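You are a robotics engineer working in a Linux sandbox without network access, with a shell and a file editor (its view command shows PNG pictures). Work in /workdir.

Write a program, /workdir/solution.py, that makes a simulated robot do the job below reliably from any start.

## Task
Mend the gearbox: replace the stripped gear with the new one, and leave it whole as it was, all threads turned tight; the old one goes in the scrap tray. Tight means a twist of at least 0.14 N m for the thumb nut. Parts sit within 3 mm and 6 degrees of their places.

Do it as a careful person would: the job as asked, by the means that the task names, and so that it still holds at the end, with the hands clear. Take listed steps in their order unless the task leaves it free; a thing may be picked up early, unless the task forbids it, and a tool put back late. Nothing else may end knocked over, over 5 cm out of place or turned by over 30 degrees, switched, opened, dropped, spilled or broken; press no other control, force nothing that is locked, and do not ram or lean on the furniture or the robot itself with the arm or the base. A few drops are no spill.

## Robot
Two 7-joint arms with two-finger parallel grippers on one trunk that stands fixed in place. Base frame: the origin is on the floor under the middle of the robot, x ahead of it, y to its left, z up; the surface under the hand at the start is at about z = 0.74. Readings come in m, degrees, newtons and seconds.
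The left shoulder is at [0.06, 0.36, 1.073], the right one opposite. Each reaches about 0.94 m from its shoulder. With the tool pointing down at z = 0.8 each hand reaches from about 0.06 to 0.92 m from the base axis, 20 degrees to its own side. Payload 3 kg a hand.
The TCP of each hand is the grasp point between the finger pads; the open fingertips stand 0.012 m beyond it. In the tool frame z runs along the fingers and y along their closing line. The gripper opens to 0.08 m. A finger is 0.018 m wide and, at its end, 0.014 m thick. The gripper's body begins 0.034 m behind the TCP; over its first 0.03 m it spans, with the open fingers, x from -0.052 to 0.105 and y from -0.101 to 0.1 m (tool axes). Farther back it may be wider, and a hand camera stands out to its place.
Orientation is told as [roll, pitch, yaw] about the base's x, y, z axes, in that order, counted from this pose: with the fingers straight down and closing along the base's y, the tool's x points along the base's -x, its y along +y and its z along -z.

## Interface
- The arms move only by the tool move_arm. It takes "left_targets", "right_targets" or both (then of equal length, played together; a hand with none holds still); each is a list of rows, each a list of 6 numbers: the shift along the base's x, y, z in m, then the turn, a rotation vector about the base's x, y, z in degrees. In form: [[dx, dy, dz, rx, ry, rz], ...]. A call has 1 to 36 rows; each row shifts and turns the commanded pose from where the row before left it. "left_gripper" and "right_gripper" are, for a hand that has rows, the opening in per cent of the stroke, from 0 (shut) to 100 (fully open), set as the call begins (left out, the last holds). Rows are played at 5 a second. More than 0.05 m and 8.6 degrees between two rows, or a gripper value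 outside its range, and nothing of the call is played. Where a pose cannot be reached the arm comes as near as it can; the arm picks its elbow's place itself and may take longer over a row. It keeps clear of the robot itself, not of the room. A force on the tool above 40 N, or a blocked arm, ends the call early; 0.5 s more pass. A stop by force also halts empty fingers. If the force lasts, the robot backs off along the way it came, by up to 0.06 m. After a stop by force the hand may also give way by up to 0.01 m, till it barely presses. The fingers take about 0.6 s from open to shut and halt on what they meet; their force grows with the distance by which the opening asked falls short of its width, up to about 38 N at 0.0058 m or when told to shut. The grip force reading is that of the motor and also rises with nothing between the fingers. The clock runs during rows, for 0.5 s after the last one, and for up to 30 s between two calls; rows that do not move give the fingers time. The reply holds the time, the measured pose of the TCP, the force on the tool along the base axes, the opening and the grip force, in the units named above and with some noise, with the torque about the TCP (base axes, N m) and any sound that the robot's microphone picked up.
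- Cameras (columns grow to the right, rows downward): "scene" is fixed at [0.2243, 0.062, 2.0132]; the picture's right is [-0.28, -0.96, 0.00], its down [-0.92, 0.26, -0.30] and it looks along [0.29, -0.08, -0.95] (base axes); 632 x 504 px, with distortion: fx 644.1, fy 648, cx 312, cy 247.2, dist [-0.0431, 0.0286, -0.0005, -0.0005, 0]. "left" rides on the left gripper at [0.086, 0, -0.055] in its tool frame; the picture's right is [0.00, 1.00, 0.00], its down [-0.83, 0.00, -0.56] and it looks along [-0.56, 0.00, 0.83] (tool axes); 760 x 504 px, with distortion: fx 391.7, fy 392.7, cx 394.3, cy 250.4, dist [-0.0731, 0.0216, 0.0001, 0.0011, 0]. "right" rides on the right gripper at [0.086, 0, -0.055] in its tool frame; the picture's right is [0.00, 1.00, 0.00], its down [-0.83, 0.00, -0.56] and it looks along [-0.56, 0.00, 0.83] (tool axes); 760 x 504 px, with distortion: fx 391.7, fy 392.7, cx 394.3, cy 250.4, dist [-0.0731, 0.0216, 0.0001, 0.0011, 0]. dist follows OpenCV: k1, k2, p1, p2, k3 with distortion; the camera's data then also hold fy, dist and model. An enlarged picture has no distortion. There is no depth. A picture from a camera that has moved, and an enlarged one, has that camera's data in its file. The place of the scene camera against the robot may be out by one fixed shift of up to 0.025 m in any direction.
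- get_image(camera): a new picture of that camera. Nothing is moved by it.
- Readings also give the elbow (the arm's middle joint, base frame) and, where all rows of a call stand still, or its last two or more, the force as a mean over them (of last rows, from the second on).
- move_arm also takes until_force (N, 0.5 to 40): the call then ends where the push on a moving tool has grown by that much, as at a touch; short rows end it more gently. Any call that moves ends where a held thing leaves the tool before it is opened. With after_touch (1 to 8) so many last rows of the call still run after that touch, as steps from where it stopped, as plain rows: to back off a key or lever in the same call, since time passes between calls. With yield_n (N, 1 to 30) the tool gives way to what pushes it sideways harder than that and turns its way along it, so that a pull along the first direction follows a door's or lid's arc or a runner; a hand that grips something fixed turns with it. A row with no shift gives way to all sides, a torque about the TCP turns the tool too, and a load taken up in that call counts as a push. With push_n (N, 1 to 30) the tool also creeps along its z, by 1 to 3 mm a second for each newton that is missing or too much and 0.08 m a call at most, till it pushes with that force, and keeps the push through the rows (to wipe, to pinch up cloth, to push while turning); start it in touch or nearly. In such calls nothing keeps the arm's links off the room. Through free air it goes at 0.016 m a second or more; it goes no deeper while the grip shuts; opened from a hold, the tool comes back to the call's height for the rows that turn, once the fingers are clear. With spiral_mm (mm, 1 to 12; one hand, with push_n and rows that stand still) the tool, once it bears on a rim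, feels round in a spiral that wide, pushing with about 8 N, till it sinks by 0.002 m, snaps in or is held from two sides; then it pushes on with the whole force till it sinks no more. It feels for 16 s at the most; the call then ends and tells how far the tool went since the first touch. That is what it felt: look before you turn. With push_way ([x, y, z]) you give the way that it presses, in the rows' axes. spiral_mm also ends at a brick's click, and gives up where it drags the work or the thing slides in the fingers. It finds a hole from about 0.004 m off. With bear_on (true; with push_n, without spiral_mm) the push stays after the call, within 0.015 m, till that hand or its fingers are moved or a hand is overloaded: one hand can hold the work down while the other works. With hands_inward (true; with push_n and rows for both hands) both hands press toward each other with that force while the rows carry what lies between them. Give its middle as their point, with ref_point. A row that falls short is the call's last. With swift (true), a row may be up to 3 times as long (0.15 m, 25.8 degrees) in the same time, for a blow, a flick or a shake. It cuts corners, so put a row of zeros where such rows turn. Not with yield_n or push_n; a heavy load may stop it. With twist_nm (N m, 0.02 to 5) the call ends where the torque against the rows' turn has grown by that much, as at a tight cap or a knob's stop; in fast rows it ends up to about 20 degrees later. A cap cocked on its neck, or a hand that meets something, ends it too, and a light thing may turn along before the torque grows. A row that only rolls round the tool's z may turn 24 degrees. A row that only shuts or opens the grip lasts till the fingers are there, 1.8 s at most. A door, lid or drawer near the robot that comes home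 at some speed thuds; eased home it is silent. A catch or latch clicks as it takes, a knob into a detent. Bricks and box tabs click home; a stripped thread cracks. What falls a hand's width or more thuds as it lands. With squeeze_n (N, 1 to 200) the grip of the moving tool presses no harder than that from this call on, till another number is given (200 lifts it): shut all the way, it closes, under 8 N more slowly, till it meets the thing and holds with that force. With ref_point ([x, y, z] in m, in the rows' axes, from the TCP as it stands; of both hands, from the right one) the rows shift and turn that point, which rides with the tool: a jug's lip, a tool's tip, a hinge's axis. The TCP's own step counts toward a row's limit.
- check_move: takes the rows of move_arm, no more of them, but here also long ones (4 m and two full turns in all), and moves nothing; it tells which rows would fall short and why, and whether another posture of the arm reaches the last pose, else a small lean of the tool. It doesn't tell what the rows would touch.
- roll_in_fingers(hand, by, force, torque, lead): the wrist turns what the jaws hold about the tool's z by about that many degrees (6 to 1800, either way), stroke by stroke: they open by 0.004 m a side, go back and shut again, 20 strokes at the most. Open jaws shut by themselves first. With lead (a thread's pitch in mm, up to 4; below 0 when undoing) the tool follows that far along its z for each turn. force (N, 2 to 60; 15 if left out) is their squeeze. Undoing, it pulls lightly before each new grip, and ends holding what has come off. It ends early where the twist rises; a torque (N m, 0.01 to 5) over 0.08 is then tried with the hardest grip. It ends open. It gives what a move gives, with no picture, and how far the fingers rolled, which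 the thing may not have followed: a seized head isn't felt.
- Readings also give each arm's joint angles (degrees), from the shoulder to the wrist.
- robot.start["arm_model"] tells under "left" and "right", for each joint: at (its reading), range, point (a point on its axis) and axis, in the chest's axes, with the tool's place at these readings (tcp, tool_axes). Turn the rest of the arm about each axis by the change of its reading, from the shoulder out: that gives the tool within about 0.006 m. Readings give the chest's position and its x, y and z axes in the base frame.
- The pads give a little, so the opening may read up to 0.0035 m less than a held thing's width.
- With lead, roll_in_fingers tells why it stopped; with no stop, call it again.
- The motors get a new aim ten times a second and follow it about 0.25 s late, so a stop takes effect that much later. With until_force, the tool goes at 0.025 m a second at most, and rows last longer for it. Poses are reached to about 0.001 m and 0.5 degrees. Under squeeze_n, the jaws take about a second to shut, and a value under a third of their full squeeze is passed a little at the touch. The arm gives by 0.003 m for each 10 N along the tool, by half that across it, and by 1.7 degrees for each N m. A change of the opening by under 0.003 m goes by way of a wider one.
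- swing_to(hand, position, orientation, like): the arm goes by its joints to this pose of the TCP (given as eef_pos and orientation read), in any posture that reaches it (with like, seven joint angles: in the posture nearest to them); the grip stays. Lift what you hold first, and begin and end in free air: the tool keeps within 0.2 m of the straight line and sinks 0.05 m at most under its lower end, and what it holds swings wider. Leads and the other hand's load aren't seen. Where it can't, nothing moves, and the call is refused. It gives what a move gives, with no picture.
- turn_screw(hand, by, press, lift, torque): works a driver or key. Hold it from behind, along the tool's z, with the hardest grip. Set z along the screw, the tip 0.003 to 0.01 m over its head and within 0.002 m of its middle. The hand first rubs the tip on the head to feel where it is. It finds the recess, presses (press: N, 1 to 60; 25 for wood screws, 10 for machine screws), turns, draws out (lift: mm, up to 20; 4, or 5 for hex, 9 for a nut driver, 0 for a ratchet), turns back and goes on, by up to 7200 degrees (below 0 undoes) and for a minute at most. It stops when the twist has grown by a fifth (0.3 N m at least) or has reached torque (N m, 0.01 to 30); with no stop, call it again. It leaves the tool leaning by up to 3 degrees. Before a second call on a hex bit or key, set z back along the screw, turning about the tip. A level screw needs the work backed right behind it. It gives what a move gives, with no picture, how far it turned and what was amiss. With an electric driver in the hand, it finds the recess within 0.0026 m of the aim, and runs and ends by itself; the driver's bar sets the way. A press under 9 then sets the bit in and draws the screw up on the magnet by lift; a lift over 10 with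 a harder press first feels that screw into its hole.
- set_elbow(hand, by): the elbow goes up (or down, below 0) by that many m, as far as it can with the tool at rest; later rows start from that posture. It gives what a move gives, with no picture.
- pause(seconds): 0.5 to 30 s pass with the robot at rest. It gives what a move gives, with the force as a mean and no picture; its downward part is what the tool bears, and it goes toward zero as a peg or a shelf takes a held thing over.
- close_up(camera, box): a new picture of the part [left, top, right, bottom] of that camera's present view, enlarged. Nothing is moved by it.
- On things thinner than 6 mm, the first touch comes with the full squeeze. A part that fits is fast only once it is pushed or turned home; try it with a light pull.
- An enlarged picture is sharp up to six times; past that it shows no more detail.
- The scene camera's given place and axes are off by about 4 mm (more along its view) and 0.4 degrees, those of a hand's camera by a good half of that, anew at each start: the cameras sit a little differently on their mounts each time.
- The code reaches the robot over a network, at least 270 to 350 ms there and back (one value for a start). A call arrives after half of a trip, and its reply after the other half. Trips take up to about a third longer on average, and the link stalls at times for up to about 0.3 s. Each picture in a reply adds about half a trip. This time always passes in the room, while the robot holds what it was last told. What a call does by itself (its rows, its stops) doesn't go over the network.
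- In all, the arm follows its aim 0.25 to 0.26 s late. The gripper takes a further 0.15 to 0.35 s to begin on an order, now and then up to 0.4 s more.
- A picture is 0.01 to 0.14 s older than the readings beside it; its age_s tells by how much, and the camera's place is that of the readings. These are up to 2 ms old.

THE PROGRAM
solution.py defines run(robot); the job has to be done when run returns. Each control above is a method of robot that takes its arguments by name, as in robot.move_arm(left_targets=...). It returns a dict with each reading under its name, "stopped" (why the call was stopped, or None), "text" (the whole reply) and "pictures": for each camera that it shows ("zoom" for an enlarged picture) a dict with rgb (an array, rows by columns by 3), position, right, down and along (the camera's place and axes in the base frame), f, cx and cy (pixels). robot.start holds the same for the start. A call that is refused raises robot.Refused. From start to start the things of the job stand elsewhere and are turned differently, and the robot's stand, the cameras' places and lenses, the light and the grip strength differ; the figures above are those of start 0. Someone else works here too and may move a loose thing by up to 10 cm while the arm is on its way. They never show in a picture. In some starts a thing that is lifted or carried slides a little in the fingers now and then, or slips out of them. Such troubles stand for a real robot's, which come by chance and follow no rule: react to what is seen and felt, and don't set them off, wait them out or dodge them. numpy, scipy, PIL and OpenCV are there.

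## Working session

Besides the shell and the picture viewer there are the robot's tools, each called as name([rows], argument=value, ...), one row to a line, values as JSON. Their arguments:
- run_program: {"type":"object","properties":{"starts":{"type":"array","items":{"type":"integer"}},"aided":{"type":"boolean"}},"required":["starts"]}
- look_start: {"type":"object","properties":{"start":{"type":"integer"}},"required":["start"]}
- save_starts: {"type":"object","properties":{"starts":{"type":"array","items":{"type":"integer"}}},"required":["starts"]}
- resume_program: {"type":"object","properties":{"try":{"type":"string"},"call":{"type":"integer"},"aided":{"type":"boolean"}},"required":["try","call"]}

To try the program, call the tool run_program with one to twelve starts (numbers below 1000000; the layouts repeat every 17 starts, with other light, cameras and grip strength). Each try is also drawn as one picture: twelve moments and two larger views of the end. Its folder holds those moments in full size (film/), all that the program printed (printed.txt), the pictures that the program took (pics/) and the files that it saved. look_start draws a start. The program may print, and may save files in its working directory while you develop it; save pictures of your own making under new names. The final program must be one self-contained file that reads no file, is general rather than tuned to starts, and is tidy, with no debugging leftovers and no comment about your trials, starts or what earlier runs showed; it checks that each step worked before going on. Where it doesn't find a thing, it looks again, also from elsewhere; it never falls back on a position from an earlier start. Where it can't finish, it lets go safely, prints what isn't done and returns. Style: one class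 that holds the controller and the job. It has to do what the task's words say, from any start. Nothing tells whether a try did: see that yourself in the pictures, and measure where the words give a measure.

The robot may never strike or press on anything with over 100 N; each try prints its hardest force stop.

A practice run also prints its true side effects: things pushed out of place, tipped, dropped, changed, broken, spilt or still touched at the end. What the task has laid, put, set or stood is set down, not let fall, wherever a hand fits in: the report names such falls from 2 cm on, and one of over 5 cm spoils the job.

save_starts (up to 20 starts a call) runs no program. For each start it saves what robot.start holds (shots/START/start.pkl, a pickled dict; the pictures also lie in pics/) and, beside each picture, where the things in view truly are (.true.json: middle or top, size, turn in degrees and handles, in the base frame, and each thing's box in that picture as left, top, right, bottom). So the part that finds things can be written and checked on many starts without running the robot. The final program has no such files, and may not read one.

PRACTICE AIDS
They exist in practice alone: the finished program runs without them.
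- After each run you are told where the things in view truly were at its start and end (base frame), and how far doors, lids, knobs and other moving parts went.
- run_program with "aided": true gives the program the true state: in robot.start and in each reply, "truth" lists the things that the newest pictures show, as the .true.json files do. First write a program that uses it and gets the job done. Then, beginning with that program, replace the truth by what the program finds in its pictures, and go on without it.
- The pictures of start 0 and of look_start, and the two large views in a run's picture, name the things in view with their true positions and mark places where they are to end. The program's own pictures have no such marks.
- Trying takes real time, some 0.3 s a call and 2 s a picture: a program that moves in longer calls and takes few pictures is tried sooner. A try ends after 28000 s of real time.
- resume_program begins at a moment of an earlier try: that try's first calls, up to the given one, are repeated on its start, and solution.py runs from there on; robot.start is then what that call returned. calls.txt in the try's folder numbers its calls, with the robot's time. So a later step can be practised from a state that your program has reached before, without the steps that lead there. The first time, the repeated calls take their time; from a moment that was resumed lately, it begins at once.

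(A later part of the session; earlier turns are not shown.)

```bash
cd /workdir && sed -n 1,520p src/c_job.py
```

```text
class Mender:
    """Drives the two arms, one at a time, and does the job with them.

    A part's place is 'seat', 'pin' (on its pin but not home), 'table' (upright), 'tray', 'astray' (seen lying
    any other way) or 'lost'.  The grasp is the held part's pose in the tool frame; it is askew if it will only
    do for laying the part down.  A step that goes wrong raises RuntimeError; bring() then makes things safe,
    looks again and retries.
    """

    def __init__(self, robot):
        self.robot, self.reply, self.hand = robot, robot.start, 'right'
        self.offsets = {hand: np.zeros(3) for hand in HANDS}
        self.mounts = {hand: np.eye(4) for hand in HANDS}
        self.boxes, self.tray, self.horn_turn = {}, None, 0.0
        self.map_frame = self.cells = self.ground = self.bare = None
        self.held, self.grasp, self.askew = None, None, False
        self.parts = [Record(name=name, form=form, seat=frame([u, 0, seat * MM]), tip=tip * MM,
                             pose=None, gap=0.0, tried=[], place='table' if form is NEW_GEAR else 'seat')
                      for name, form, u, seat, tip in PARTS]

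    # ------------------------------------------------------------ readings

    def ask(self, control, **arguments):
        self.reply = getattr(self.robot, control)(**arguments)

    def read(self, name):
        return np.array(self.reply[f'{self.hand}_{name}'])

    @property
    def box(self):
        """The gearbox frame as the working hand's camera has measured it."""
        return self.boxes[self.hand]

    @property
    def table(self):
        return self.box[2, 3]

    @property
    def side(self):
        return 1 if self.hand == 'right' else -1

    def tcp(self):
        """The tool's pose, brought into agreement with the place of its camera."""
        axes = Rotation.from_euler('xyz', self.read('orientation'), degrees=True).as_matrix() @ TOOL_DOWN
        return frame(self.read('eef_pos') + self.offsets[self.hand], axes)

    def look(self):
        self.ask('pause', seconds=0.5)
        view = make_view(self.robot.get_image(camera=self.hand)['pictures'][self.hand], self.mounts[self.hand])
        self.offsets[self.hand] += view.given[:3, 3] - carry(self.tcp(), CAMERA_AT)
        view.blind = finger_mask(view, self.tcp(), self.read('grip_width'))
        dev_look(self, view)  #DEV
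        return view

    # ------------------------------------------------------------ what the arms can reach

    def shoulder(self, hand):
        return np.array(self.reply['chest position']) + self.robot.start['arm_model'][hand]['point'][0]

    def resting_place(self, hand):
        return self.shoulder(hand) + [0.36, -0.18 if hand == 'right' else 0.18, -0.05]

    def spare_reach(self, hand, places):
        """How much farther out than these places the hand could be, pointing down and clear of the other hand."""
        offset, other = places - self.shoulder(hand), places - self.resting_place(HANDS[hand == 'left'])
        limit = np.sqrt(np.maximum(ARM_LENGTH ** 2 - (offset[..., 2] + WRIST_ABOVE) ** 2, 0)) + WRIST_BEHIND
        return np.minimum(limit - np.hypot(offset[..., 0], offset[..., 1]), np.hypot(other[..., 0], other[..., 1]) - 0.26)

    def wrist(self, places, fingers):
        """Where the wrist's joints meet, for a TCP at these places with the fingers pointing these ways."""
        behind = places - WRIST_ABOVE * fingers
        out = np.cross(fingers, np.cross(behind - self.shoulder(self.hand), fingers))
        return behind - WRIST_BEHIND * out / np.linalg.norm(out, axis=-1, keepdims=True)

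    def bearing(self, places):
        offset = np.asarray(places) - self.shoulder(self.hand)
        return np.degrees(np.arctan2(offset[..., 1], offset[..., 0]))

    def drawn_in(self, pose):
        """The pose, drawn toward the shoulder as far as it takes to reach it with ease."""
        short = max(0.02 - self.spare_reach(self.hand, pose[:3, 3]), 0)
        return shifted(pose, -short * turn('z', self.bearing(pose[:3, 3]))[:, 0])

    def spin(self, places=None, yaw=None):
        """The wrist's turn from the middle of its range, anticlockwise from above: now, or at places with a yaw."""
        model, now = self.robot.start['arm_model'][self.hand], self.tcp()
        spin = np.sign(model['axis'][-1][2]) * (self.read('joint angles')[-1] - np.mean(model['range'][-1]))
        if places is None:
            return spin
        return wrap(spin + yaw - heading(now) - self.bearing(places) + self.bearing(now[:3, 3]))

    def best_hand(self, *places):
        """The hand with most reach to spare at all these places, and how much."""
        spare = {hand: self.spare_reach(hand, places).min() for hand in HANDS}
        hand = max(HANDS, key=lambda hand: min(spare[hand], 0.06) + 0.02 * (hand == self.hand and spare[hand] > 0.02))
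        return hand, spare[hand]

    # ------------------------------------------------------------ moves

    def move(self, rows, opening=None, **options):
        """Play rows with the working hand; returns why they were stopped, or None."""
        if opening is not None:
            options = {f'{self.hand}_gripper': float(np.clip(100 * opening / STROKE, 0, 100)), 'squeeze_n': 200, **options}
        for first in range(0, len(rows), 36):
            self.ask('move_arm', **{f'{self.hand}_targets': np.array(rows[first:first + 36], float).tolist()}, **options)
            if self.held and (self.read('grip_width') < 5 * MM or self.read('grip_force') < 5):
                part, self.held = self.held, None
                part.pose, part.place = self.tcp() @ self.grasp, 'lost'
                raise RuntimeError(f'the {part.name} slipped out of the fingers')
            if self.reply['stopped']:
                return self.reply['stopped']
        return None

    def swing(self, start, spin, goal):
        """The hand's turn from a start with this spin to the goal, the way round that the wrist's range allows."""
        return self.spin(goal[:3, 3], heading(goal)) - spin + self.bearing(goal[:3, 3]) - self.bearing(start[:3, 3])

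    def rows_to(self, goals, step):
        rows, start, spin = [], self.tcp(), self.spin()
        for goal in goals:
            yaw = self.swing(start, spin, goal) if min(tilt(start), tilt(goal)) > 110 else 0.0
            lean = Rotation.from_matrix(turn('z', -yaw) @ goal[:3, :3] @ start[:3, :3].T).as_rotvec(degrees=True)
            shift = goal[:3, 3] - start[:3, 3]
            count = int(max(np.linalg.norm(shift) / step, np.linalg.norm(lean + yaw * UP) / 8.2)) + 1
            turns = [Rotation.from_euler('z', yaw * share, degrees=True) * Rotation.from_rotvec(lean * share, degrees=True)
                     for share in np.linspace(0, 1, count + 1)]
            rows += [[*shift / count, *(after * before.inv()).as_rotvec(degrees=True)] for before, after in zip(turns, turns[1:])]
            start, spin = goal, self.spin(goal[:3, 3], heading(goal))
        return rows

    def go(self, *goals, opening=None, step=0.035):
        """Move through these tool poses, and to the last once more if the hand ends a little off."""
        for way in (goals, goals[-1:]):
            stopped = self.move(self.rows_to(way, step), opening)
            miss = np.linalg.norm((self.tcp() - goals[-1])[:3, 3])
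            if stopped or miss > 0.02:
                raise RuntimeError(f'the {self.hand} hand did not arrive ({stopped or "out of reach"})')
            if miss < 3 * MM:
                return

    def steady(self, goal, within=0.6 * MM):
        """Correct the last millimetres; a small miss only in part, as every move ends with a little scatter."""
        for _ in range(3):
            now = self.tcp()
            miss = (goal - now)[:3, 3]
            log('steady', miss * 1e3, wrap(heading(now) - heading(goal)), _)  #DEV
            if np.hypot(*miss[:2]) < within and abs(miss[2]) < 2 * within and abs(wrap(heading(now) - heading(goal))) < 1:
                break
            aim = shifted(goal, -np.clip(0.4 * miss, -0.8 * MM, 0.8 * MM))
            self.go(shifted(aim, UP * 5 * MM), aim, step=6 * MM)

    def travel(self, goal, opening=None):
        """Up, across and down to the goal."""
        now = self.tcp()
        level = self.table + TRAVEL_HEIGHT
        if apart(now, goal) < 0.04 and min(now[2, 3], goal[2, 3]) > level - 0.01 or (
                apart(now, goal) < 5 * MM and abs(wrap(heading(now) - heading(goal))) < 5):
            return self.go(goal, opening=opening)
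        if now[2, 3] < level - 0.01:
            self.go(raised(now, level))
        return self.go(*([raised(goal, level)] if goal[2, 3] < level else []), goal, opening=opening)

    def nudge(self, shift, force, step=3 * MM):
        """Shift the hand slowly; returns whether that force stopped it short."""
        count, goal = int(np.linalg.norm(shift) / step) + 1, self.tcp()[:3, 3] + shift
        stopped = self.move([[*shift / count, 0, 0, 0]] * count, until_force=force)
        return bool(stopped) and (goal - self.tcp()[:3, 3]) @ shift > 1.5 * MM * np.linalg.norm(shift)

    def feel(self, z, force, step=3 * MM):
        """Go straight up or down to the level z; returns whether that force stopped the hand."""
        return self.nudge(UP * (z - self.tcp()[2, 3]), force, step)

    def rise(self):
        """Go straight up to the height for travel, and point the fingers down."""
        now = self.tcp()
        if now[2, 3] < self.table + TRAVEL_HEIGHT - 0.01:
            now = raised(now, self.table + TRAVEL_HEIGHT)
            self.go(now, step=0.025)
        if tilt(now) < 176:
            self.go(frame(now[:3, 3], swivel(now[:3, 2], -UP) @ now[:3, :3]))

    def set_fingers(self, opening):
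        """Bring the empty fingers to this opening."""
        for _ in range(3):
            self.move(np.zeros((1, 6)), opening)
            if abs(self.read('grip_width') - opening) < 2 * MM and self.read('grip_force') < 5:
                return
        raise RuntimeError(f'the fingers of the {self.hand} hand are caught')

    def spread(self, by=PLAY):
        """Open the fingers so much wider than they are."""
        self.move(np.zeros((1, 6)), self.read('grip_width') + by)

    def roll(self, angle, rise=None, **options):
        """Turn about the vertical, by default rising as a nut would; returns why it was stopped, or None."""
        count = int(abs(angle) / 23.5) + 1
        rise = THREAD_PITCH * angle / 360 if rise is None else rise
        return self.move([[0, 0, rise / count, 0, 0, angle / count]] * count, **options)

    def rest(self):
        """Take the working hand out of the way."""
        goal = tool_pose(self.resting_place(self.hand), 0.0)
        if apart(self.tcp(), goal) > 0.02:
            self.travel(goal) if self.hand in self.boxes else self.go(goal)

    def use(self, hand):
        if hand != self.hand:
            self.rest()
            self.hand = hand

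    # ------------------------------------------------------------ the survey

    def spot_gearbox(self):
        """A first, rough gearbox frame: from the pictures of the start, else from new ones."""
        for camera in ('scene', *HANDS):
            box = find_gearbox(make_view(self.robot.start['pictures'][camera]), TABLE_ABOUT)
            if box is not None:
                return box
        for hand in HANDS:
            self.hand = hand
            self.rest()
        box = find_gearbox(self.overview(), TABLE_ABOUT)
        for hand in HANDS:
            self.hand = hand
            for ahead, inward in ((0.40, 0.20), (0.52, 0.28), (0.45, -0.05)):
                if box is None:
                    self.go(tool_pose(self.shoulder(hand) + [ahead, inward * self.side, 0.0], 0.0))
                    box = find_gearbox(self.look(), TABLE_ABOUT)
            self.rest()
        if box is None:
            raise RuntimeError('the gearbox is nowhere to be seen')
        return box

    def overview(self):
        return make_view(self.robot.get_image(camera='scene')['pictures']['scene'])

    def look_from(self, u, v, z, yaw, pitch=0.0):
        """A picture from a pose given in the gearbox frame; at yaw 0 the camera is on the robot's side."""
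        self.travel(self.drawn_in(tool_pose(carry(self.box, [u, v, z]), heading(self.box) + 90 + yaw, pitch)), STROKE)
        return self.look()

    def calibrate(self):
        """Measure the gearbox, and how the working hand's camera sits, from all round; returns the pictures."""
        side = self.side
        views = [self.look_from(0.22 * side, -0.19, 0.31, 0)]
        box = find_gearbox(views[0], self.table)
        self.boxes[self.hand] = self.box if box is None else box
        stations = [(0.06, -0.06, 0.16, 0, -22), (0.085, -0.005, 0.17, 0, 0), (0.085, 0.0, 0.15, 90, 0),
                    (0.085, -0.005, 0.17, 179, 0)]
        for _ in range(3):
            views += [self.look_from(u * side, v, z, yaw * side, pitch) for u, v, z, yaw, pitch in stations]
            marks = [mark for view in views for mark in landmarks(view, self.box)]
            if len(marks) >= 6:
                self.mounts[self.hand], self.boxes[self.hand], misses = adjust(marks, self.box)
                log('calibrated', self.hand, self.mounts[self.hand][:3, 3] * 1e3, self.box[:3, 3] * 1e3, heading(self.box), misses * 1e3)  #DEV
                for view in views:
                    view.pose = view.given @ self.mounts[self.hand]
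                good = [mark for mark, miss in zip(marks, misses) if miss < 0.7 * MM]
                phases = [np.exp(1j * np.radians(HORN_DOTS * mark[4])) for mark in good if mark[4] is not None]
                if len(good) >= 8 and len({id(mark[0]) for mark in good}) >= 4 and phases:
                    self.horn_turn = np.degrees(np.angle(sum(phases))) / HORN_DOTS
                    return views
            stations = [(u - 0.02, v + 0.005, z + 0.015, yaw, pitch) for u, v, z, yaw, pitch in stations]
        raise RuntimeError(f'the {self.hand} camera could not measure the gearbox')

    def survey(self):
        """Measure the gearbox, find the tray and the new gear, and map the free table."""
        box = self.spot_gearbox()
        self.boxes = dict.fromkeys(HANDS, box)
        views = []
        for hand in HANDS:
            self.use(hand)
            views += self.calibrate()
            self.boxes.update({other: self.box for other in HANDS[HANDS.index(hand):]})
        for part in self.parts[:-1]:
            part.pose = self.box @ part.seat
        self.draw_map(views)
        gear, best = self.parts[-1], FOUND
        for extra in ((), (0.2, 0.0, 0.3, 90), (0.0, -0.1, 0.3, 0), (0.1, 0.03, 0.3, 179)):
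            views = [self.look_from(*extra)] if extra else views
            for view in views:
                if self.tray is None:
                    self.tray = find_tray(view, self.table)
                if best < 0.55:
                    pose, merit = find_part(view, NEW_GEAR, self.box, 0.36, self.open_table(gear))
                    if merit > best:
                        gear.pose, best = pose, merit
            if self.tray is not None and gear.pose is not None:
                self.clear_on_map(self.within(self.tray, 0.075, 0.063) | self.within(gear.pose, 0.05))
                dev_map(self, 'survey')  #DEV
                return
        raise RuntimeError('the scrap tray or the new gear is nowhere to be seen')

    # ------------------------------------------------------------ the map of the table

    def draw_map(self, views):
        rows, columns = np.indices(MAP_SIZE)
        local = np.stack([columns, rows, 0 * rows], -1) * MAP_CELL + [*MAP_CORNER, 0]
        self.map_frame, self.cells = self.box, carry(self.box, local)
        self.bare = np.zeros(MAP_SIZE, bool)
        for view in views:
            pixels = project(view, self.cells)
            seen = in_sight(view, pixels) & (sample(bare_table(view).astype(np.float32), pixels) > 0.5)
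            from_front = view.pose[:3, 2] @ self.box[:3, 1] > 0.3
            self.bare |= seen & (from_front | (local[..., 1] > -0.08))
        self.clear_on_map(self.within(self.box, 0.14, 0.055))

    def clear_on_map(self, cells):
        """Count these cells as table, and guess the height of all that is left: beyond the front edge, none."""
        self.bare |= cells
        top = np.zeros(MAP_SIZE, np.uint8)
        cv2.fillConvexPoly(top, cv2.convexHull(np.argwhere(self.bare)[:, ::-1].astype(np.int32)), 1)
        in_front = (np.cumsum(top, axis=0) == 0) & top.any(axis=0)
        fringe = cv2.dilate(in_front.astype(np.uint8), np.ones((5, 1), np.uint8)) > 0
        depth = cv2.distanceTransform((~self.bare & ~fringe).astype(np.uint8), cv2.DIST_L2, 3) * MAP_CELL
        self.ground = np.minimum(0.03 + 2 * depth, 0.22) * (depth > 1.2 * MAP_CELL)

    def within(self, pose, length, width=None):
        """The cells in a rectangle of this half length and half width, or in a circle."""
        local = np.abs(carry(np.linalg.inv(pose), self.cells))
        if width is None:
            return np.hypot(local[..., 0], local[..., 1]) < length
        return (local[..., 0] < length) & (local[..., 1] < width)

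    def cell_of(self, places):
        index = np.rint((carry(np.linalg.inv(self.map_frame), places)[..., :2] - MAP_CORNER) / MAP_CELL).astype(int)
        return np.clip(index[..., 1], 0, MAP_SIZE[0] - 1), np.clip(index[..., 0], 0, MAP_SIZE[1] - 1)

    def on_map(self, grid, places):
        return grid[self.cell_of(places)]

    def solids(self, without):
        """The form and pose of all that is known to stand on the table, but for one part."""
        groups = [(self.box, FIXTURES)] + [(self.tray, TRAY_PIECES)] * (self.tray is not None)
        return ([(form, pose @ frame([u * MM, v * MM, 0])) for pose, pieces in groups for form, u, v in pieces]
                + [(part.form, part.pose) for part in self.parts
                   if part is not without and part.pose is not None and part.place != 'lost'])

    def relief(self, without, places, margin=4 * MM, unknown=True):
        """The height of what stands within a margin of each place, but for one part; unknown things count if asked."""
        heights = self.on_map(self.ground, places) * unknown
        for form, pose in self.solids(without):
            offset, base = places[..., :2] - pose[:2, 3], pose[2, 3] - self.table
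            if form.block is not None:
                inside = np.all(np.abs(offset @ pose[:2, :2]) < form.block[:2] + margin, axis=-1)
                heights = np.maximum(heights, inside * (base + form.height))
            for radius, _, top, _ in form.drums:
                heights = np.maximum(heights, (np.hypot(offset[..., 0], offset[..., 1]) < radius + margin) * (base + top))
        return heights

    def hand_points(self, pose, opening):
        """Points on the hand at this pose, and under the wrist's joints."""
        joints = self.wrist(pose[:3, 3], pose[:3, 2]) + ring(0.055, -0.06, np.arange(6))
        return np.vstack([carry(pose, hand_surface(opening)), joints])

    def crowding(self, part, pose, opening):
        """A cost for how much the hand at this pose would cut into other things, and a little for coming near them."""
        points = self.hand_points(pose, opening)
        tight, loose = (self.relief(part, points, margin) for margin in (1.5 * MM, 7 * MM))
        depths = np.array([tight, loose + 5 * MM * (loose > 0)]) - (points[:, 2] - self.table)
        return np.clip(depths / MM, 0, 10).sum(1) @ [5.0, 0.2]

    def roomiest(self, part, places, axes, openings, costs):
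        """Of these tool poses the one of least cost, once crowding and the arm's limits are counted, and that cost."""
        lean, fingers = np.degrees(np.arccos(np.clip(-axes[:, 2, 2], -1, 1))), axes[:, :, 2]
        spins = np.abs(self.spin(places, np.degrees(np.arctan2(-axes[:, 0, 1], axes[:, 1, 1]))))
        outward = (fingers * turn('z', self.bearing(places)[:, None])[:, :, 0]).sum(1)
        short = np.linalg.norm(self.wrist(places, fingers) - self.shoulder(self.hand), axis=1) - ARM_LENGTH + 0.03 * (lean > 5)
        barred = (spins + lean > SPIN_LIMIT - 10) | (outward > 0.55) | (short > 0) | (self.spare_reach(self.hand, places) < -0.02)
        costs = costs + 0.02 * spins + BARRED * barred
        for tried in part.tried:
            like = np.einsum('nij,ij->n', axes, tried[:3, :3]) - 3 - np.linalg.norm(places - tried[:3, 3], axis=1) / 0.2
            costs += 80 * np.exp(4 * like)
        best, least = costs.argmin(), BARRED
        for index in np.argsort(costs)[:2500]:
            if costs[index] >= least:
                break
            total = costs[index] + self.crowding(part, frame(places[index], axes[index]), openings[index])
            if total < least:
                best, least = index, total
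        log('roomiest', part.name, least, costs[best], 'lean', lean[best], 'spin', spins[best])  #DEV
        return Record(pose=frame(places[best], axes[best]), opening=openings[best], cost=least, index=best)

    def open_table(self, part):
        """A test of places: could the part stand there, on the table and not where another thing is known to be?"""
        table = cv2.morphologyEx(self.bare.astype(np.uint8), cv2.MORPH_CLOSE, np.ones((27, 27), np.uint8)) > 0
        table &= ~self.within(self.box, 0.11, 0.04)
        for other in self.parts:
            if other is not part and other.place == 'table' and other.form is part.form:
                table &= ~self.within(other.pose, 0.015)
        return lambda places: self.on_map(table, places)

    def room(self, part, yaw):
        """For each cell: the bare table that would be left all round the part, standing there with this heading."""
        free = self.bare & (self.relief(part, self.cells) == 0)
        room = cv2.distanceTransform(free.astype(np.uint8), cv2.DIST_L2, 5) * MAP_CELL - part.form.radius
        if part.form is not BRIDGE:
            return room
        spine = lattice([-0.09, 0.09], [0, 0], 0.015) @ turn('z', yaw).T
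        return np.min([self.on_map(room, self.cells + point) for point in spine], axis=0)

    def effort(self, part, place):
        """For each cell: the length of the way to this place, where a stretch over other things counts manifold."""
        reach = self.spare_reach(self.hand, self.cells + UP * 0.08)
        toll = (1 + 8 * np.clip(1 - self.room(part, heading(self.box)) / 0.015, 0, 1) + 50 * (reach < 0.01)) * MAP_CELL
        effort = np.full(MAP_SIZE, 1e3)
        effort[self.cell_of(place)] = 0
        cross, square = (cv2.getStructuringElement(kind, (3, 3)) for kind in (cv2.MORPH_CROSS, cv2.MORPH_RECT))
        for _ in range(max(MAP_SIZE)):
            effort = np.min([effort, cv2.erode(effort, cross) + toll, cv2.erode(effort, square) + 1.4 * toll], axis=0)
        return effort

    def route(self, part, start, end):
        """Places a centimetre or so apart, along the way of least effort."""
        effort, cells = np.pad(self.effort(part, end), 1, constant_values=np.inf), [self.cell_of(start)]
        lengths = np.maximum(np.hypot(*np.indices((3, 3)) - 1), 1)
        while cells[-1] != self.cell_of(end):
            row, column = cells[-1]
            slopes = (effort[row:row + 3, column:column + 3] - effort[row + 1, column + 1]) / lengths
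            down, along = np.unravel_index(slopes.argmin(), (3, 3))
            cells.append((row + down - 1, column + along - 1))
        places = gaussian_filter1d(self.cells[tuple(np.transpose(cells))], 2, axis=0, mode='nearest')
        return np.vstack([start, places[2:-2:2], end])

    def overhang(self, axes):
        """How far the held part, or the hand, reaches below the TCP when the tool has these axes."""
        points = np.vstack([carry(self.grasp, hull(self.held.form)), hand_surface(self.read('grip_width'))])
        return -(points @ axes[2]).min()

    def laying_pose(self, places, costs):
        """The best tool pose to lay the held part down, as upright as can be, at one of the places.

        costs(heading) is what each place costs if a bar, or the axis of a round part, points that way.
        """
        part, options = self.held, []
        pitch, roll, _ = righting(part.form, -self.grasp[:3, 2])
        for yaw in heading(self.box) + np.arange(0, 360, 15.0):
            pose = tool_pose([0, 0, 0], yaw, pitch, roll)
            middle, length = carry(pose @ self.grasp, part.form.middle), (pose @ self.grasp)[:, 2 * (part.form is not BRIDGE)]
            options.append((places + [-middle[0], -middle[1], self.overhang(pose[:3, :3])], [pose[:3, :3]] * len(places),
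                            costs(np.degrees(np.arctan2(length[1], length[0])))))
        tools, axes, costs = (np.concatenate(column) for column in zip(*options))
        best = self.roomiest(part, tools, axes, np.full(len(tools), self.read('grip_width') + PLAY), costs)
        if best.cost >= BARRED:
            raise RuntimeError(f'there is no room to lay the {part.name} down')
        return best.pose

    def free_spot(self, hands):
        """A tool pose to lay the held part down at, with room all round and in reach of these hands."""
        part, places = self.held, self.cells[::2, ::2].reshape(-1, 3)
        places = places[np.min([self.spare_reach(hand, places + UP * part.form.grip) for hand in hands], axis=0) > 0.03]
        places = places[np.abs(carry(np.linalg.inv(self.box), places)[:, 0]) < 0.36]
        efforts = self.on_map(self.effort(part, carry(self.box, part.seat[:3, 3])), places)
        lying = righting(part.form, -self.grasp[:3, 2])[2] > TOPPLE

        def costs(laid):
            gaps, off = self.on_map(self.room(part, laid), places), laid - heading(self.box)
            crosswise = abs(wrap(off)) > 65 if part.form is BRIDGE else lying and abs(wrap(off, 180)) > 20
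            cramped = np.maximum(0.04 + 0.03 * self.askew - gaps, 0)
            return 60 * efforts + 1200 * cramped + 100 * crosswise + BARRED * (gaps < 0.012)

        return self.laying_pose(places * [1, 1, 0] + UP * self.table, costs)

    # ------------------------------------------------------------ finding loose things again

    def look_at(self, place, yaw, height=TRAVEL_HEIGHT):
        """A picture with this place near its middle."""
        around = np.vstack([place + ring(radius, 0, np.arange(12) * np.pi / 6) for radius in (0.07, 0.14)])
        height = max(height, self.on_map(self.ground, around).max() - 0.02)
        pose = raised(tool_pose(place, yaw), self.table + height)
        self.travel(self.drawn_in(pose @ frame([0.025 + 0.4 * (height - TRAVEL_HEIGHT), 0, 0])), STROKE)
        return self.look()

    def viewpoints(self, place, yaw):
        """Pictures of a place: from close by, then from higher up and from other sides."""
        yield self.look_at(place, yaw)
        middle = yaw - self.spin(place, yaw)
        for height, by in ((0.24, 0), (0.24, 100), (0.24, -100)):
            yield self.look_at(place, middle + by, height)

    def locate(self, part):
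        """Find a part anew that was left upright on the table."""
        near = frame([*part.pose[:2, 3], self.table], turn('z', heading(part.pose)))
        yaw = heading(self.plan_grip(part, near).pose)
        for count, view in enumerate(self.viewpoints(near[:3, 3], yaw)):
            for reach in (0.008, 0.25 if count else 0.13):
                pose, merit = find_part(view, part.form, near, reach, self.open_table(part))
                log('locate', part.name, count, reach, merit, (pose - near)[:2, 3] * 1e3)  #DEV
                if merit > FOUND:
                    part.pose = pose
                    return
        part.place = 'lost'
        raise RuntimeError(f'the {part.name} is not where it was left')

    def find_near(self, part, place, reach, height):
        """Look at a place from four sides, and fit the part within reach of it; returns its pose and its merit."""
        place = np.array([*place[:2], self.table])
        self.use(self.best_hand(place)[0])
        middle = heading(self.tcp()) - self.spin(place, heading(self.tcp()))
        views = [self.look_at(place, middle + by, height) for by in np.copysign(1, self.spin()) * np.array([130, 45, -45, -130])]
        reach += 0.1 * (part.form is BRIDGE)
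        shifts = grid_of_shifts(reach + np.linalg.norm(hull(part.form), axis=1).max() + 4 * MM, FINE_CELL)
        places = place + shifts
        cells = np.flatnonzero((np.abs(shifts).max(1) <= reach) & (self.on_map(self.ground, places) < 0.05))
        solid, near = (self.relief(part, places, margin, False).astype(np.float32) for margin in (-1.5 * MM, 2.5 * MM))
        floor = Record(places=places, columns=int(np.sqrt(len(places))), solid=solid, near=near, cells=cells)
        pin = carry(self.box @ part.seat, part.form.middle + grid_of_shifts(4 * MM, FINE_CELL))
        pin = np.vstack([pin + UP * z for z in np.arange(0, part.tip - part.seat[2, 3] + 4 * MM, FINE_CELL)])
        pose, merit = find_fallen(views, part.form, floor, pin, self.solids(part))
        dev_found(self, part, place, reach, pose, merit)  #DEV
        return pose, merit

    def search(self, part):
        """Find a part however it lies: where it was last, then farther and farther round."""
        last = part.pose[:3, 3]
        around = last + ring(0.22, 0, np.arange(6) * np.pi / 3)
        stations = [(last, 0.12, TRAVEL_HEIGHT), (last, 0.27, 0.26)]
        stations += [(place, 0.18, 0.22) for place in around[self.on_map(self.ground, around) < 0.1]]
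```

```bash
cd /workdir && sed -n 521,1034p src/c_job.py
```

```text
        for place, reach, height in stations:
            pose, merit = self.find_near(part, place, reach, height)
            if merit > 0.7 * FOUND_FALLEN and (height > TRAVEL_HEIGHT or apart(pose, frame(place)) > 0.04):
                pose, merit = self.find_near(part, carry(pose, part.form.middle), 0.03, TRAVEL_HEIGHT)
            if merit > FOUND_FALLEN:
                return self.note(part, pose)
        raise LookupError(f'the {part.name} is nowhere to be seen')

    def note(self, part, pose):
        """Tell from the pose at which a part was found what its place is."""
        seat, upright = self.box @ part.seat, tilt(pose) < (2 if part.form is BRIDGE else 7)
        part.pose, part.gap, part.place = pose, max((pose - seat)[2, 3], 0.0), 'astray'
        in_tray = carry(np.linalg.inv(self.tray) @ pose, hull(part.form))
        if part.form is OLD_GEAR and np.all(np.abs(in_tray[:, :2]) < np.array(TRAY_SIZE) / 2) and in_tray[:, 2].min() < 8 * MM:
            part.place = 'tray'
        elif upright and apart(pose, seat) < 3 * MM and part.gap < (8 if part.form is NUT else 3) * MM:
            part.place = 'pin'
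        elif upright and pose[2, 3] < self.table + 2 * MM:
            part.pose, part.place = frame([*pose[:2, 3], self.table], turn('z', heading(pose))), 'table'

    def locate_tray(self):
        """Find the tray anew; returns the picture that shows it."""
        place = self.tray[:3, 3]
        self.use(self.best_hand(place)[0])
        for view in self.viewpoints(place, heading(self.box) + 90 + 90 * self.side):
            tray = find_tray(view, self.table)
            if tray is not None:
                log('tray', (tray - self.tray)[:2, 3] * 1e3)  #DEV
                self.tray = tray
                return view
        raise RuntimeError('the scrap tray is nowhere to be seen')

    def check_tray(self, gear):
        """See that the stripped gear lies in the tray."""
        view = self.locate_tray()
        inside = carry(self.tray, lattice([-0.05, 0.05], [-0.038, 0.038], 2 * MM) + UP * (TRAY_FLOOR + 8 * MM))
        shown = sample(likeness(view, gear.form.colour), project(view, inside)) > 0.5
        log('check_tray', shown.sum() * (2 * MM) ** 2 / (np.pi * gear.form.radius ** 2))  #DEV
        if shown.sum() * (2 * MM) ** 2 < 0.5 * np.pi * gear.form.radius ** 2:
            gear.place = 'lost'
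            raise RuntimeError(f'the {gear.name} is not in the tray')

    # ------------------------------------------------------------ gripping and laying down

    def plan_grip(self, part, pose):
        """The tool pose and the opening to grip a part at this pose, and the cost of that.

        Straight from above is best.  The hand leans where the part does, or where other things are in the way,
        and grips the part's widest piece unless it comes from the part's top.
        """
        form = part.form
        options = np.array(list(product(range(0, 360, 10), ROLLS, PITCHES, (0, 3), (0, -45, 45) if form is BRIDGE else (0,))))
        axes = turn('ZXY', options[:, :3] + [np.degrees(np.arctan2(pose[1, 0], pose[0, 0])), 0, 0]) @ TOOL_DOWN
        down, jaws = -pose[:3, 2] @ axes, np.abs(axes[:, :, 1] @ pose[:3, :3])
        from_top = down[:, 2] > 0.9
        if form is BRIDGE:
            widths = jaws[:, 1] * form.width + jaws[:, 2] * form.height
            skew = 2 * jaws[:, 0] + jaws[:, 1:].min(1)
        else:
            widths = np.where(from_top, form.width, 2 * form.radius * np.sqrt(1.0001 - jaws[:, 2] ** 2) + form.height * jaws[:, 2])
            skew = np.minimum(jaws[:, 2], 0.5 if form in (SLEEVE, NUT) else 1.0)
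        holds = carry(pose, np.where(from_top[:, None], UP * (form.grip - 9 * MM), form.middle) + options[:, 4:] * [MM, 0, 0])
        places = holds - np.where(from_top, 9 * MM, 3 * MM)[:, None] * axes[:, :, 2]
        tips = places[:, 2] - np.abs(axes[:, 2, :]) @ [9 * MM, 14 * MM, FINGERTIP] - np.abs(axes[:, 2, 1]) * (widths + PLAY) / 2
        lifts = np.maximum(self.table - tips, 0) + options[:, 3] * MM
        places = places + lifts[:, None] * UP
        inside = np.abs(np.einsum('ni,nij->nj', holds - places, axes))
        missed = (inside[:, :2] > [6.5 * MM, 3 * MM]).any(1) | (inside[:, 2] > np.where(from_top, 13 * MM, 9.5 * MM))
        left = righting(form, down)[2]
        costs = (0.4 * np.hypot(options[:, 1], options[:, 2]) + 25 * (options[:, 1:] != 0).any(1) + 0.2 * np.abs(options[:, 4])
                 + 100 * skew + BARRED * ((skew > 0.6) | missed) + (lifts / MM) ** 2 * np.where(from_top, 2.0, 0.4)
                 + 300 * (1 - down[:, 2]) * from_top + np.where(left < TOPPLE - 5, 1.5 * left, np.where(passable(form, down), 70, 160)))
        plan = self.roomiest(part, places, axes, widths + PLAY, costs)
        log('plan', part.name, options[plan.index], 'lift', lifts[plan.index] * 1e3, 'width', widths[plan.index] * 1e3, 'down', down[plan.index], 'left', left[plan.index])  #DEV
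        return plan

    def over(self, part, pose, yaw):
        """The tool pose for gripping the part at this pose."""
        return tool_pose(pose[:3, 3] + UP * part.form.grip, yaw)

    def hover(self, part, goal):
        """Bring the open fingers just above the part, or its pin, and look."""
        top = max(goal[2, 3] - part.form.grip + part.form.height, self.table + part.tip * (part.place in ('seat', 'pin')))
        self.travel(raised(goal, top + FINGERTIP + 10 * MM), part.form.width + PLAY)
        return self.look()

    def straddle(self, goal):
        """Lower the open fingers round a part."""
        self.steady(raised(goal, self.tcp()[2, 3]), 0.9 * MM)
        if self.feel(goal[2, 3], 4, 4 * MM) and self.tcp()[2, 3] > goal[2, 3] + 3 * MM:
            raise RuntimeError('the fingers met something on their way down')
        self.steady(goal)

    def shut(self, part, squeeze=30, width=None):
        """Shut the fingers on a part: on its usual grip, or on about this width."""
        opening = self.read('grip_width')
        for _ in range(3):
            if not self.move(np.zeros((1, 6)), 0.0, squeeze_n=squeeze):
                break
            self.move([[0, 0, 1.5 * MM, 0, 0, 0]], opening)
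        least, most = (part.form.width - 2.5 * MM, part.form.width + 2.5 * MM) if width is None else (0.5 * width, width + 6 * MM)
        if not least < self.read('grip_width') < most or self.read('grip_force') < 10:
            raise RuntimeError(f'the fingers did not close on the {part.name}')

    def take(self, part, width=None):
        """Shut the fingers on the part and note how it lies in them, now that they have centred and squared it."""
        self.shut(part, width=width)
        grasp, form = np.linalg.inv(self.tcp()) @ part.pose, part.form
        square = [1, 1, 0] if form.block is None else [0, 1, 0] if self.read('grip_width') > 20 * MM else [0, 0, 1]
        axes = swivel(grasp[:3, :3] @ (grasp[1, :3] * square), [0, 1, 0]) @ grasp[:3, :3]
        self.grasp = about_middle(form, carry(grasp, form.middle) * [1, 0, 1], axes)
        self.held, self.askew, part.tried = part, width is not None, []
        dev_held(self, 'took')  #DEV

    def measure_grasp(self):
        """Look whether the held part has slid in the fingers."""
        view, form = self.look(), self.held.form
        nominal = frame([*self.grasp[:2, 3], form.grip], self.grasp[:3, :3])
        self.grasp = shifted(nominal, UP * slide_in_hand(view, form, self.tcp() @ nominal))
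        log('slide', self.held.name, (self.grasp[2, 3] - form.grip) * 1e3)  #DEV

    def release(self, place):
        part, self.held = self.held, None
        part.pose, part.place, part.tried = self.tcp() @ self.grasp, place, []
        self.spread()

    def clear_level(self, pose):
        """The lowest level of the TCP at which the hand clears everything, and the held part does even if it slides."""
        part = self.held
        hand, load = self.hand_points(pose, self.read('grip_width')), carry(pose @ self.grasp, hull(part.form, 5 * MM))
        needs = (self.relief(part, hand, 8 * MM) + 8 * MM - hand[:, 2],
                 np.maximum(self.relief(part, load) + part.form.slack + 4 * MM, CARRY_HEIGHT) - load[:, 2])
        return pose[2, 3] + self.table + max(need.max() for need in needs)

    def convey(self, goal):
        """Carry the held part to above the goal: low over the table, and round other things where it can."""
        now = self.tcp()
        places = self.route(self.held, now[:3, 3], goal[:3, 3])
        shares = np.cumsum(0.05 + (self.relief(self.held, places) == 0))
        shares = (shares - shares[0]) / (shares[-1] - shares[0])
        yaw = self.swing(now, self.spin(), goal)
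        poses = [frame(place, turn('z', yaw * share) @ now[:3, :3]) for place, share in zip(places, shares)] + [goal]
        levels = maximum_filter1d([self.clear_level(pose) for pose in poses], 5)
        poses = [raised(pose, level) for pose, level in zip(poses, levels)]
        dev_convey(self, poses)  #DEV
        self.go(*poses[:-2:2], *poses[-2 if self.askew else -1:], step=0.03)

    def lay(self, goal, place):
        """Set the held part down with the tool at the goal."""
        part, floor = self.held, self.table + TRAY_FLOOR * (place == 'tray')
        part.tried.append(goal)
        self.convey(goal)
        dev_held(self, 'lay')  #DEV
        touched = self.feel(floor + self.overhang(goal[:3, :3]) - 8 * MM, 2.5, 2.5 * MM)
        if self.tcp()[2, 3] - self.overhang(goal[:3, :3]) > floor + 4 * MM and not self.askew:
            self.measure_grasp()
        gap = self.tcp()[2, 3] - self.overhang(goal[:3, :3]) - floor
        log('lay', part.name, gap * 1e3)  #DEV
        if not touched or gap > (12 if self.askew else 6) * MM:
            self.bare &= ~self.within(goal, 0.03)
            raise RuntimeError(f'the {part.name} did not come to stand on the {place}')
        self.release('lost' if self.askew else place)
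        if self.askew:
            self.go(backed(self.tcp(), 0.025), step=0.01)
        self.rise()

    def use_hand_for(self, part, target):
        """Work with a hand that reaches the part and, if there is one, its target too."""
        grip_at = part.pose[:3, 3] + UP * part.form.grip
        hand, spare = self.best_hand(grip_at, target + UP * part.form.grip)
        self.use(hand if spare > 0 else self.best_hand(grip_at)[0])

    def pick_up(self, part, target):
        """Find a loose part and grip it."""
        self.use_hand_for(part, target)
        if part.place == 'table':
            self.locate(part)
            self.use_hand_for(part, target)
        plan = self.plan_grip(part, part.pose)
        goal, yaw = plan.pose, heading(plan.pose)
        if part.place == 'astray' or plan.cost > CRAMPED or not np.allclose(goal, self.over(part, part.pose, yaw), atol=1 * MM):
            return self.rescue(part)
        view = self.hover(part, goal)
        pose, share = settle(view, part.form, raised(part.pose, self.table), 4 * MM)
        log('refine', part.name, share, (pose - part.pose)[:2, 3] * 1e3)  #DEV
        if share < 0.35:
            raise RuntimeError(f'the {part.name} is no longer under the hand')
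        if part.form is HORN:
            dots, contrast = horn_dots(view, pose)
            log('dots', contrast)  #DEV
            pose = frame(dots[:3, 3], turn('z', heading(pose) + wrap(heading(dots) - heading(pose), 360 / HORN_DOTS)))
        if part.form is BRIDGE:
            yaw += wrap(heading(pose) - yaw, 180)
        part.pose = pose
        part.tried.append(goal)
        self.straddle(self.over(part, pose, yaw))
        self.take(part)

    # ------------------------------------------------------------ parts that lie awkwardly

    def best_plan(self, planner):
        """Plan with each hand, and go on with the one whose plan costs less; returns that plan."""
        working, plans = self.hand, {}
        for hand in HANDS:
            self.hand = hand
            plans[hand] = planner()
        self.hand = working
        self.use(min(HANDS, key=lambda hand: plans[hand].cost + 20 * (hand != working)))
        return plans[self.hand]

    def rescue(self, part):
        """Grip a part however it lies, feeling the way in, and lift it out; if it lies too cramped, drag it clear."""
        plan, part.place = self.best_plan(lambda: self.plan_grip(part, part.pose)), 'lost'
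        if plan.cost > CRAMPED:
            return self.drag(part)
        goal, jaws = plan.pose, plan.pose[:3, 1]
        part.tried.append(goal)
        near = shifted(goal, 0.02 * (UP - jaws[2] * jaws))
        self.travel(raised(near, self.table + TRAVEL_HEIGHT), plan.opening)
        if not self.feel(near[2, 3], 4, 4.5 * MM):
            self.go(near)
            self.nudge((goal - self.tcp())[:3, 3], 3)
        if np.linalg.norm((goal - self.tcp())[:3, 3]) > 4 * MM:
            raise RuntimeError('the hand met something on its way down')
        self.take(part, plan.opening - PLAY)
        if self.feel(self.table + TRAVEL_HEIGHT + 0.03, 15, 4.5 * MM):
            self.release('lost')
            part.tried.append(goal)
            raise RuntimeError(f'the {part.name} is caught')

    def way_out(self, part):
        """The level shift, along a free path, that gives a part most room."""
        points = carry(part.pose, hull(part.form))
        shifts = ring(1, 0, np.arange(16) * np.pi / 8)[:, None] * np.arange(15, 55, 5)[:, None] * MM
        moved, foot = points + shifts[:, :, None], points[:, 2].min() - self.table + 6 * MM
        blocked, *near = ((self.relief(part, moved, margin * MM) > foot).mean(-1) for margin in (-1.5, 8, 20, 35))
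        costs = 20 * np.cumsum(blocked + (~self.on_map(self.bare, moved)).mean(-1), axis=1) + sum(near)
        return shifts.reshape(-1, 3)[costs.argmin()]

    def drag(self, part):
        """Draw a part toward the open, with the shut fingertips pressed lightly on its top."""
        points = carry(part.pose, hull(part.form))
        top = points[points[:, 2] > points[:, 2].max() - 1.5 * MM].mean(0)
        options = np.array(list(product(range(0, 360, 10), PITCHES, (-7, 0, 7), (-11, 0, 11), (0, -45, 45) if part.form is BRIDGE else (0,))))
        options = options[(options[:, 1] == 0) | (options[:, 2] == -7 * np.sign(options[:, 1]))]
        axes = turn('ZY', options[:, :2]) @ TOOL_DOWN
        touches = np.c_[options[:, 2:4] * MM, np.full(len(options), FINGERTIP)]
        places = top + options[:, 4:] * MM * part.pose[:3, 0] - np.einsum('nij,nj->ni', axes, touches)
        costs = np.abs(options[:, 1:]) @ [0.5, 2, 1, 0.3]
        goal = self.best_plan(lambda: self.roomiest(part, places, axes, np.zeros(len(places)), costs)).pose
        shift = self.way_out(part)
        log('drag', part.name, shift @ self.box[:3, :3] * 1e3)  #DEV
        self.travel(raised(goal, self.table + TRAVEL_HEIGHT), 1 * MM)
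        if not self.feel(goal[2, 3] + 0.01, 4, 4.5 * MM):
            self.go(shifted(goal, UP * 0.008))
            self.feel(goal[2, 3] - 4 * MM, 2, 2 * MM)
        part.tried = [goal]
        if abs(self.tcp()[2, 3] - goal[2, 3]) > 5 * MM:
            raise RuntimeError('the hand met something on its way down')
        count = int(np.linalg.norm(shift) / (2.5 * MM))
        self.move([[*shift / count, 0, 0, 0]] * count + [[0] * 6] * 2, push_n=4, push_way=[0, 0, -1])
        self.feel(self.tcp()[2, 3] + 0.01, 10)
        part.pose = shifted(part.pose, shift)
        self.rise()

    def turn_over(self, part):
        """Pass a part that is held upside down to the other hand, which takes it by its top."""
        giver, taker, side = self.hand, HANDS[self.hand == 'left'], self.side
        across, axis = self.box[:3, 1], self.grasp[:3, 2]
        meeting = [np.clip((self.box[:2, 3] @ across[:2] - 0.11) / across[0], 0.42, 0.66), 0.0, self.table + 0.21]
        yaw = 90 * side * np.copysign(1, axis[0] - 0.2)
        self.travel(tool_pose(np.subtract(meeting, [0, 0.05 * side, 0]), yaw))
        self.go(frame(meeting, turn('ZX', [0, 90 * side]) @ turn('z', -yaw) @ TOOL_DOWN @ swivel(axis, UP)))
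        place = carry(self.tcp() @ self.grasp, UP * part.form.grip)
        goal = frame(place, turn('x', -90 * side) @ TOOL_DOWN)
        self.held, self.hand = None, taker
        try:
            self.travel(tool_pose(place + [0, 0.18 * side, 0], 0.0), part.form.width + PLAY)
            self.go(backed(goal, 0.08), backed(goal, 0.03), step=0.015)
            self.nudge((goal - self.tcp())[:3, 3], 3)
            dev_handover(self, goal)  #DEV
            self.shut(part)
            giver, taker, self.grasp = taker, giver, frame(UP * part.form.grip, TOOL_DOWN)
        except RuntimeError as trouble:
            print(trouble)
        self.hand = taker
        self.spread()
        self.go(backed(self.tcp(), 0.04), backed(self.tcp(), 0.16), step=0.02)
        self.rise()
        self.use(giver)
        self.held = part
        self.rise()

    # ------------------------------------------------------------ taking apart

    def take_off(self, part, target):
        """Grip a part on the gearbox and draw it off its pin."""
        self.use_hand_for(part, target)
        part.pose = shifted(self.box @ part.seat, UP * part.gap)
        if part.form is HORN:
            part.pose = frame(part.pose[:3, 3], turn('z', self.horn_turn))
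        goal = self.over(part, part.pose, heading(self.box) + 90 + 90 * self.side)
        self.hover(part, goal)
        self.straddle(goal)
        if part.form is NUT:
            self.unscrew(part)
        else:
            self.take(part)
            clear = self.table + part.tip + part.form.grip + 5 * MM
            for _ in range(4):
                if not self.feel(clear, 20 if part.form is HORN else 10, 4 * MM):
                    break
                self.steady(raised(goal, self.tcp()[2, 3]))
            else:
                raise RuntimeError(f'the {part.name} does not come off')

    def wind(self, nut, goal, spin):
        """With open fingers, turn the wrist to this spin and centre the hand on the nut again."""
        self.move([[0, 0, goal[2, 3] + 3 * MM - self.tcp()[2, 3], 0, 0, 0]], nut.form.width + 12 * MM)
        self.roll(spin - self.spin(), rise=0.0)
        goal = tool_pose(goal[:3, 3], heading(self.tcp()))
        self.go(goal)
        self.steady(goal, 1.2 * MM)

    def unscrew(self, nut):
        """Turn the nut stroke by stroke till a light pull lifts it."""
        seat, stride = self.box @ nut.seat, THREAD_PITCH * 2 * SPIN_LIMIT / 360
        for _ in range(20):
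            self.wind(nut, self.over(nut, shifted(seat, UP * 0.8 * nut.gap), 0.0), -SPIN_LIMIT)
            self.shut(nut, 38)
            self.roll(2 * SPIN_LIMIT)
            nut.place, nut.gap = 'pin', min(nut.gap + stride, THREAD_LENGTH)
            if nut.gap < THREAD_LENGTH:
                continue
            nut.pose = shifted(seat, UP * (THREAD_LENGTH + 0.5 * MM))
            self.take(nut)
            if not self.nudge(UP * 6 * MM, 5, 1.5 * MM):
                return
            self.held = None
        raise RuntimeError(f'the {nut.name} does not come off')

    # ------------------------------------------------------------ putting together

    def aim(self, part):
        """The tool pose that puts the held part upright on its seat."""
        seat = self.box @ part.seat
        yaw = heading(self.box) + 90 + 90 * self.side
        offset = heading(self.tcp() @ self.grasp) - heading(self.tcp())
        if part.form is BRIDGE:
            yaw = heading(seat) - offset
        if part.form is NUT:
            yaw += SPIN_LIMIT - self.spin(seat[:3, 3], yaw)
        if part.form is HORN:
            yaws = self.horn_turn - offset + 360 / HORN_DOTS * np.array([0, 1, -1, 2, -2])
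            yaw = yaws[np.argmax(np.abs(self.spin(seat[:3, 3], yaws)) < SPIN_LIMIT)]
        return frame(seat[:3, 3], turn('z', yaw + offset)) @ np.linalg.inv(self.grasp)

    def thread_on(self, part, rest_at):
        """Lower the held part over its pin till it is rest_at above its seat; returns the tool pose for the seat."""
        entry = part.tip - part.seat[2, 3]
        self.convey(self.aim(part))
        self.measure_grasp()
        goal = self.aim(part)
        self.steady(shifted(goal, UP * (entry + 4 * MM)), 0.4 * MM)
        for attempt in range(5):
            self.feel(goal[2, 3] + rest_at - 2.5 * MM, 5)
            gap = self.tcp()[2, 3] - goal[2, 3]
            log('thread_on', part.name, attempt, gap * 1e3, (self.tcp() - goal)[:2, 3] * 1e3)  #DEV
            if gap < rest_at + 2 * MM:
                return goal
            if gap > entry - (5 if part.form is BRIDGE else 2.5) * MM or attempt % 2:
                self.move(np.zeros((3, 6)), push_n=8, spiral_mm=4, push_way=[0, 0, -1])
            else:
                swing = 1.0 if part.form is BRIDGE else 6.0
                self.move([[0, 0, 0, 0, 0, swing * way] for way in (1, 1, 1, -1, -1, -1, -1, -1, -1, 1, 1, 1)],
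                          push_n=5, push_way=[0, 0, -1])
        if gap > entry - 3 * MM:
            raise RuntimeError(f'the {part.name} does not go onto its pin')
        return goal

    def put_on(self, part):
        """Put the held part on its seat and make it fast."""
        if part.form is NUT:
            self.screw_down(part, self.thread_on(part, THREAD_LENGTH))
        else:
            goal = self.thread_on(part, 5 * MM if part.form is HORN else 0.0)
            if part.form is HORN:
                self.feel(goal[2, 3] - 6 * MM, 14, 1.5 * MM)
            self.release('pin')
        self.press_home(part)

    def press_home(self, part):
        """Press on the part's top with the fingertips, and feel from their height whether it is on its seat."""
        seat, (top, opening) = self.box @ part.seat, part.form.press
        level = seat[2, 3] + top + FINGERTIP
        above = max(level, self.tcp()[2, 3] - part.form.grip + part.form.height + FINGERTIP) + 8 * MM
        goal = tool_pose([*seat[:2, 3], above], heading(self.tcp()))
        leeway = (4.5 if DISC[0] * MM == part.form.radius else 2.8) * MM
        for _ in range(2):
            self.go(goal, step=0.015)
            self.set_fingers(opening)
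            self.steady(goal, 1 * MM)
            self.feel(level - 7 * MM, 14 if part.form is HORN else 4, 2 * MM)
            gap = self.tcp()[2, 3] - level
            log('press_home', part.name, gap * 1e3)  #DEV
            home = -2.8 * MM < gap < leeway and self.read('grip_force') < 5
            if home:
                break
        if self.read('grip_force') >= 5:
            self.spread()
        self.rise()
        part.gap, part.pose, part.place = 0.0, seat, 'seat' if home else 'lost'
        if not home:
            raise RuntimeError(f'the {part.name} is not on its seat')

    def screw_down(self, nut, goal):
        """Run the nut down its stud and turn it tight."""
        self.move(np.zeros((2, 6)), push_n=3, push_way=[0, 0, -1])
        self.held, nut.place, nut.pose = None, 'pin', self.box @ nut.seat
        goal = self.over(nut, nut.pose, 0.0)
        for _ in range(16):
            stiff = self.roll(-SPIN_LIMIT - self.spin(), twist_nm=0.15) or self.read('torque')[2] > 0.1
            if self.spin() < 70 - SPIN_LIMIT:
                self.wind(nut, goal, SPIN_LIMIT - 80 * bool(stiff))
                self.shut(nut, 38)
            if stiff and self.tighten() > TIGHT_ENOUGH:
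                return self.spread()
        raise RuntimeError(f'the {nut.name} does not turn tight')

    def tighten(self):
        """Turn on in small steps till the twist is enough; returns the most that two steps running have shown."""
        most, last = 0.0, 0.0
        for _ in range(16):
            self.roll(-4.0)
            torque = self.read('torque')[2]
            most, last = max(most, (last + torque) / 2), torque
            if most > TIGHT_AIM:
                break
        log('tighten', most)  #DEV
        return most

    # ------------------------------------------------------------ the job

    def step_toward(self, part, place):
        """One step that brings the part nearer to its place: 'table', 'tray' or 'seat'."""
        if self.held is not part:
            if part.place == 'lost':
                return self.search(part)
            if place == 'tray':
                self.locate_tray()
            target = (self.tray if place == 'tray' else self.box @ part.seat)[:3, 3]
            self.take_off(part, target) if part.place in ('seat', 'pin') else self.pick_up(part, target)
        if not self.held:
            return None
        if passable(part.form, -self.grasp[:3, 2]):
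            self.turn_over(part)
        if place == 'tray' and self.spare_reach(self.hand, self.tray[:3, 3] + UP * part.form.grip) > 0.005:
            self.lay(self.laying_pose(carry(self.tray, [UP * TRAY_FLOOR]), lambda _: [0.0]), 'tray')
            return self.check_tray(part)
        if place == 'seat' and not self.askew:
            goal = self.aim(part)
            if self.spare_reach(self.hand, goal[:3, 3]) > 0 and abs(self.spin(goal[:3, 3], heading(goal))) < SPIN_LIMIT + 5:
                return self.put_on(part)
        return self.lay(self.free_spot([self.hand] if place == 'table' else HANDS), 'table')

    def make_safe(self):
        """After a trouble: open empty fingers a little and draw the hand up."""
        if not self.held:
            self.spread(10 * MM)
        self.rise()

    def bring(self, part, place):
        for _ in range(MOST_STEPS):
            try:
                log('==', part.name, part.place, '->', place)  #DEV
                self.step_toward(part, place)
            except RuntimeError as trouble:
                print(f'{trouble}; trying again')
                log('TROUBLE', trouble)  #DEV
                self.make_safe()
            if part.place == place and not self.held:
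                return
        raise RuntimeError(f'the {part.name} could not be brought to the {place}')

    def wind_up(self):
        """Set down what is still held, and take the hand out of the way."""
        try:
            if self.held:
                self.lay(self.free_spot([self.hand]), 'table')
        except RuntimeError:
            if self.held:
                self.feel(self.table, 3)
                self.release('lost')
        self.rest()

    def mend(self):
        *others, old_gear, new_gear = self.parts
        steps = [(part, 'table') for part in others] + [(old_gear, 'tray')]
        steps += [(part, 'seat') for part in [new_gear] + others[::-1]]
        try:
            self.survey()
            while steps:
                self.bring(*steps[0])
                steps.pop(0)
            print('The gearbox is mended.')
        except (RuntimeError, LookupError, self.robot.Refused) as trouble:
            print(f'Stopped: {trouble}. Not done:', ', '.join(f'{part.name} to the {place}' for part, place in steps))
        self.wind_up()


def run(robot):
    robot = dev_wrap(robot)  #DEV
    Mender(robot).mend()
    dev_end(robot)  #DEV
```

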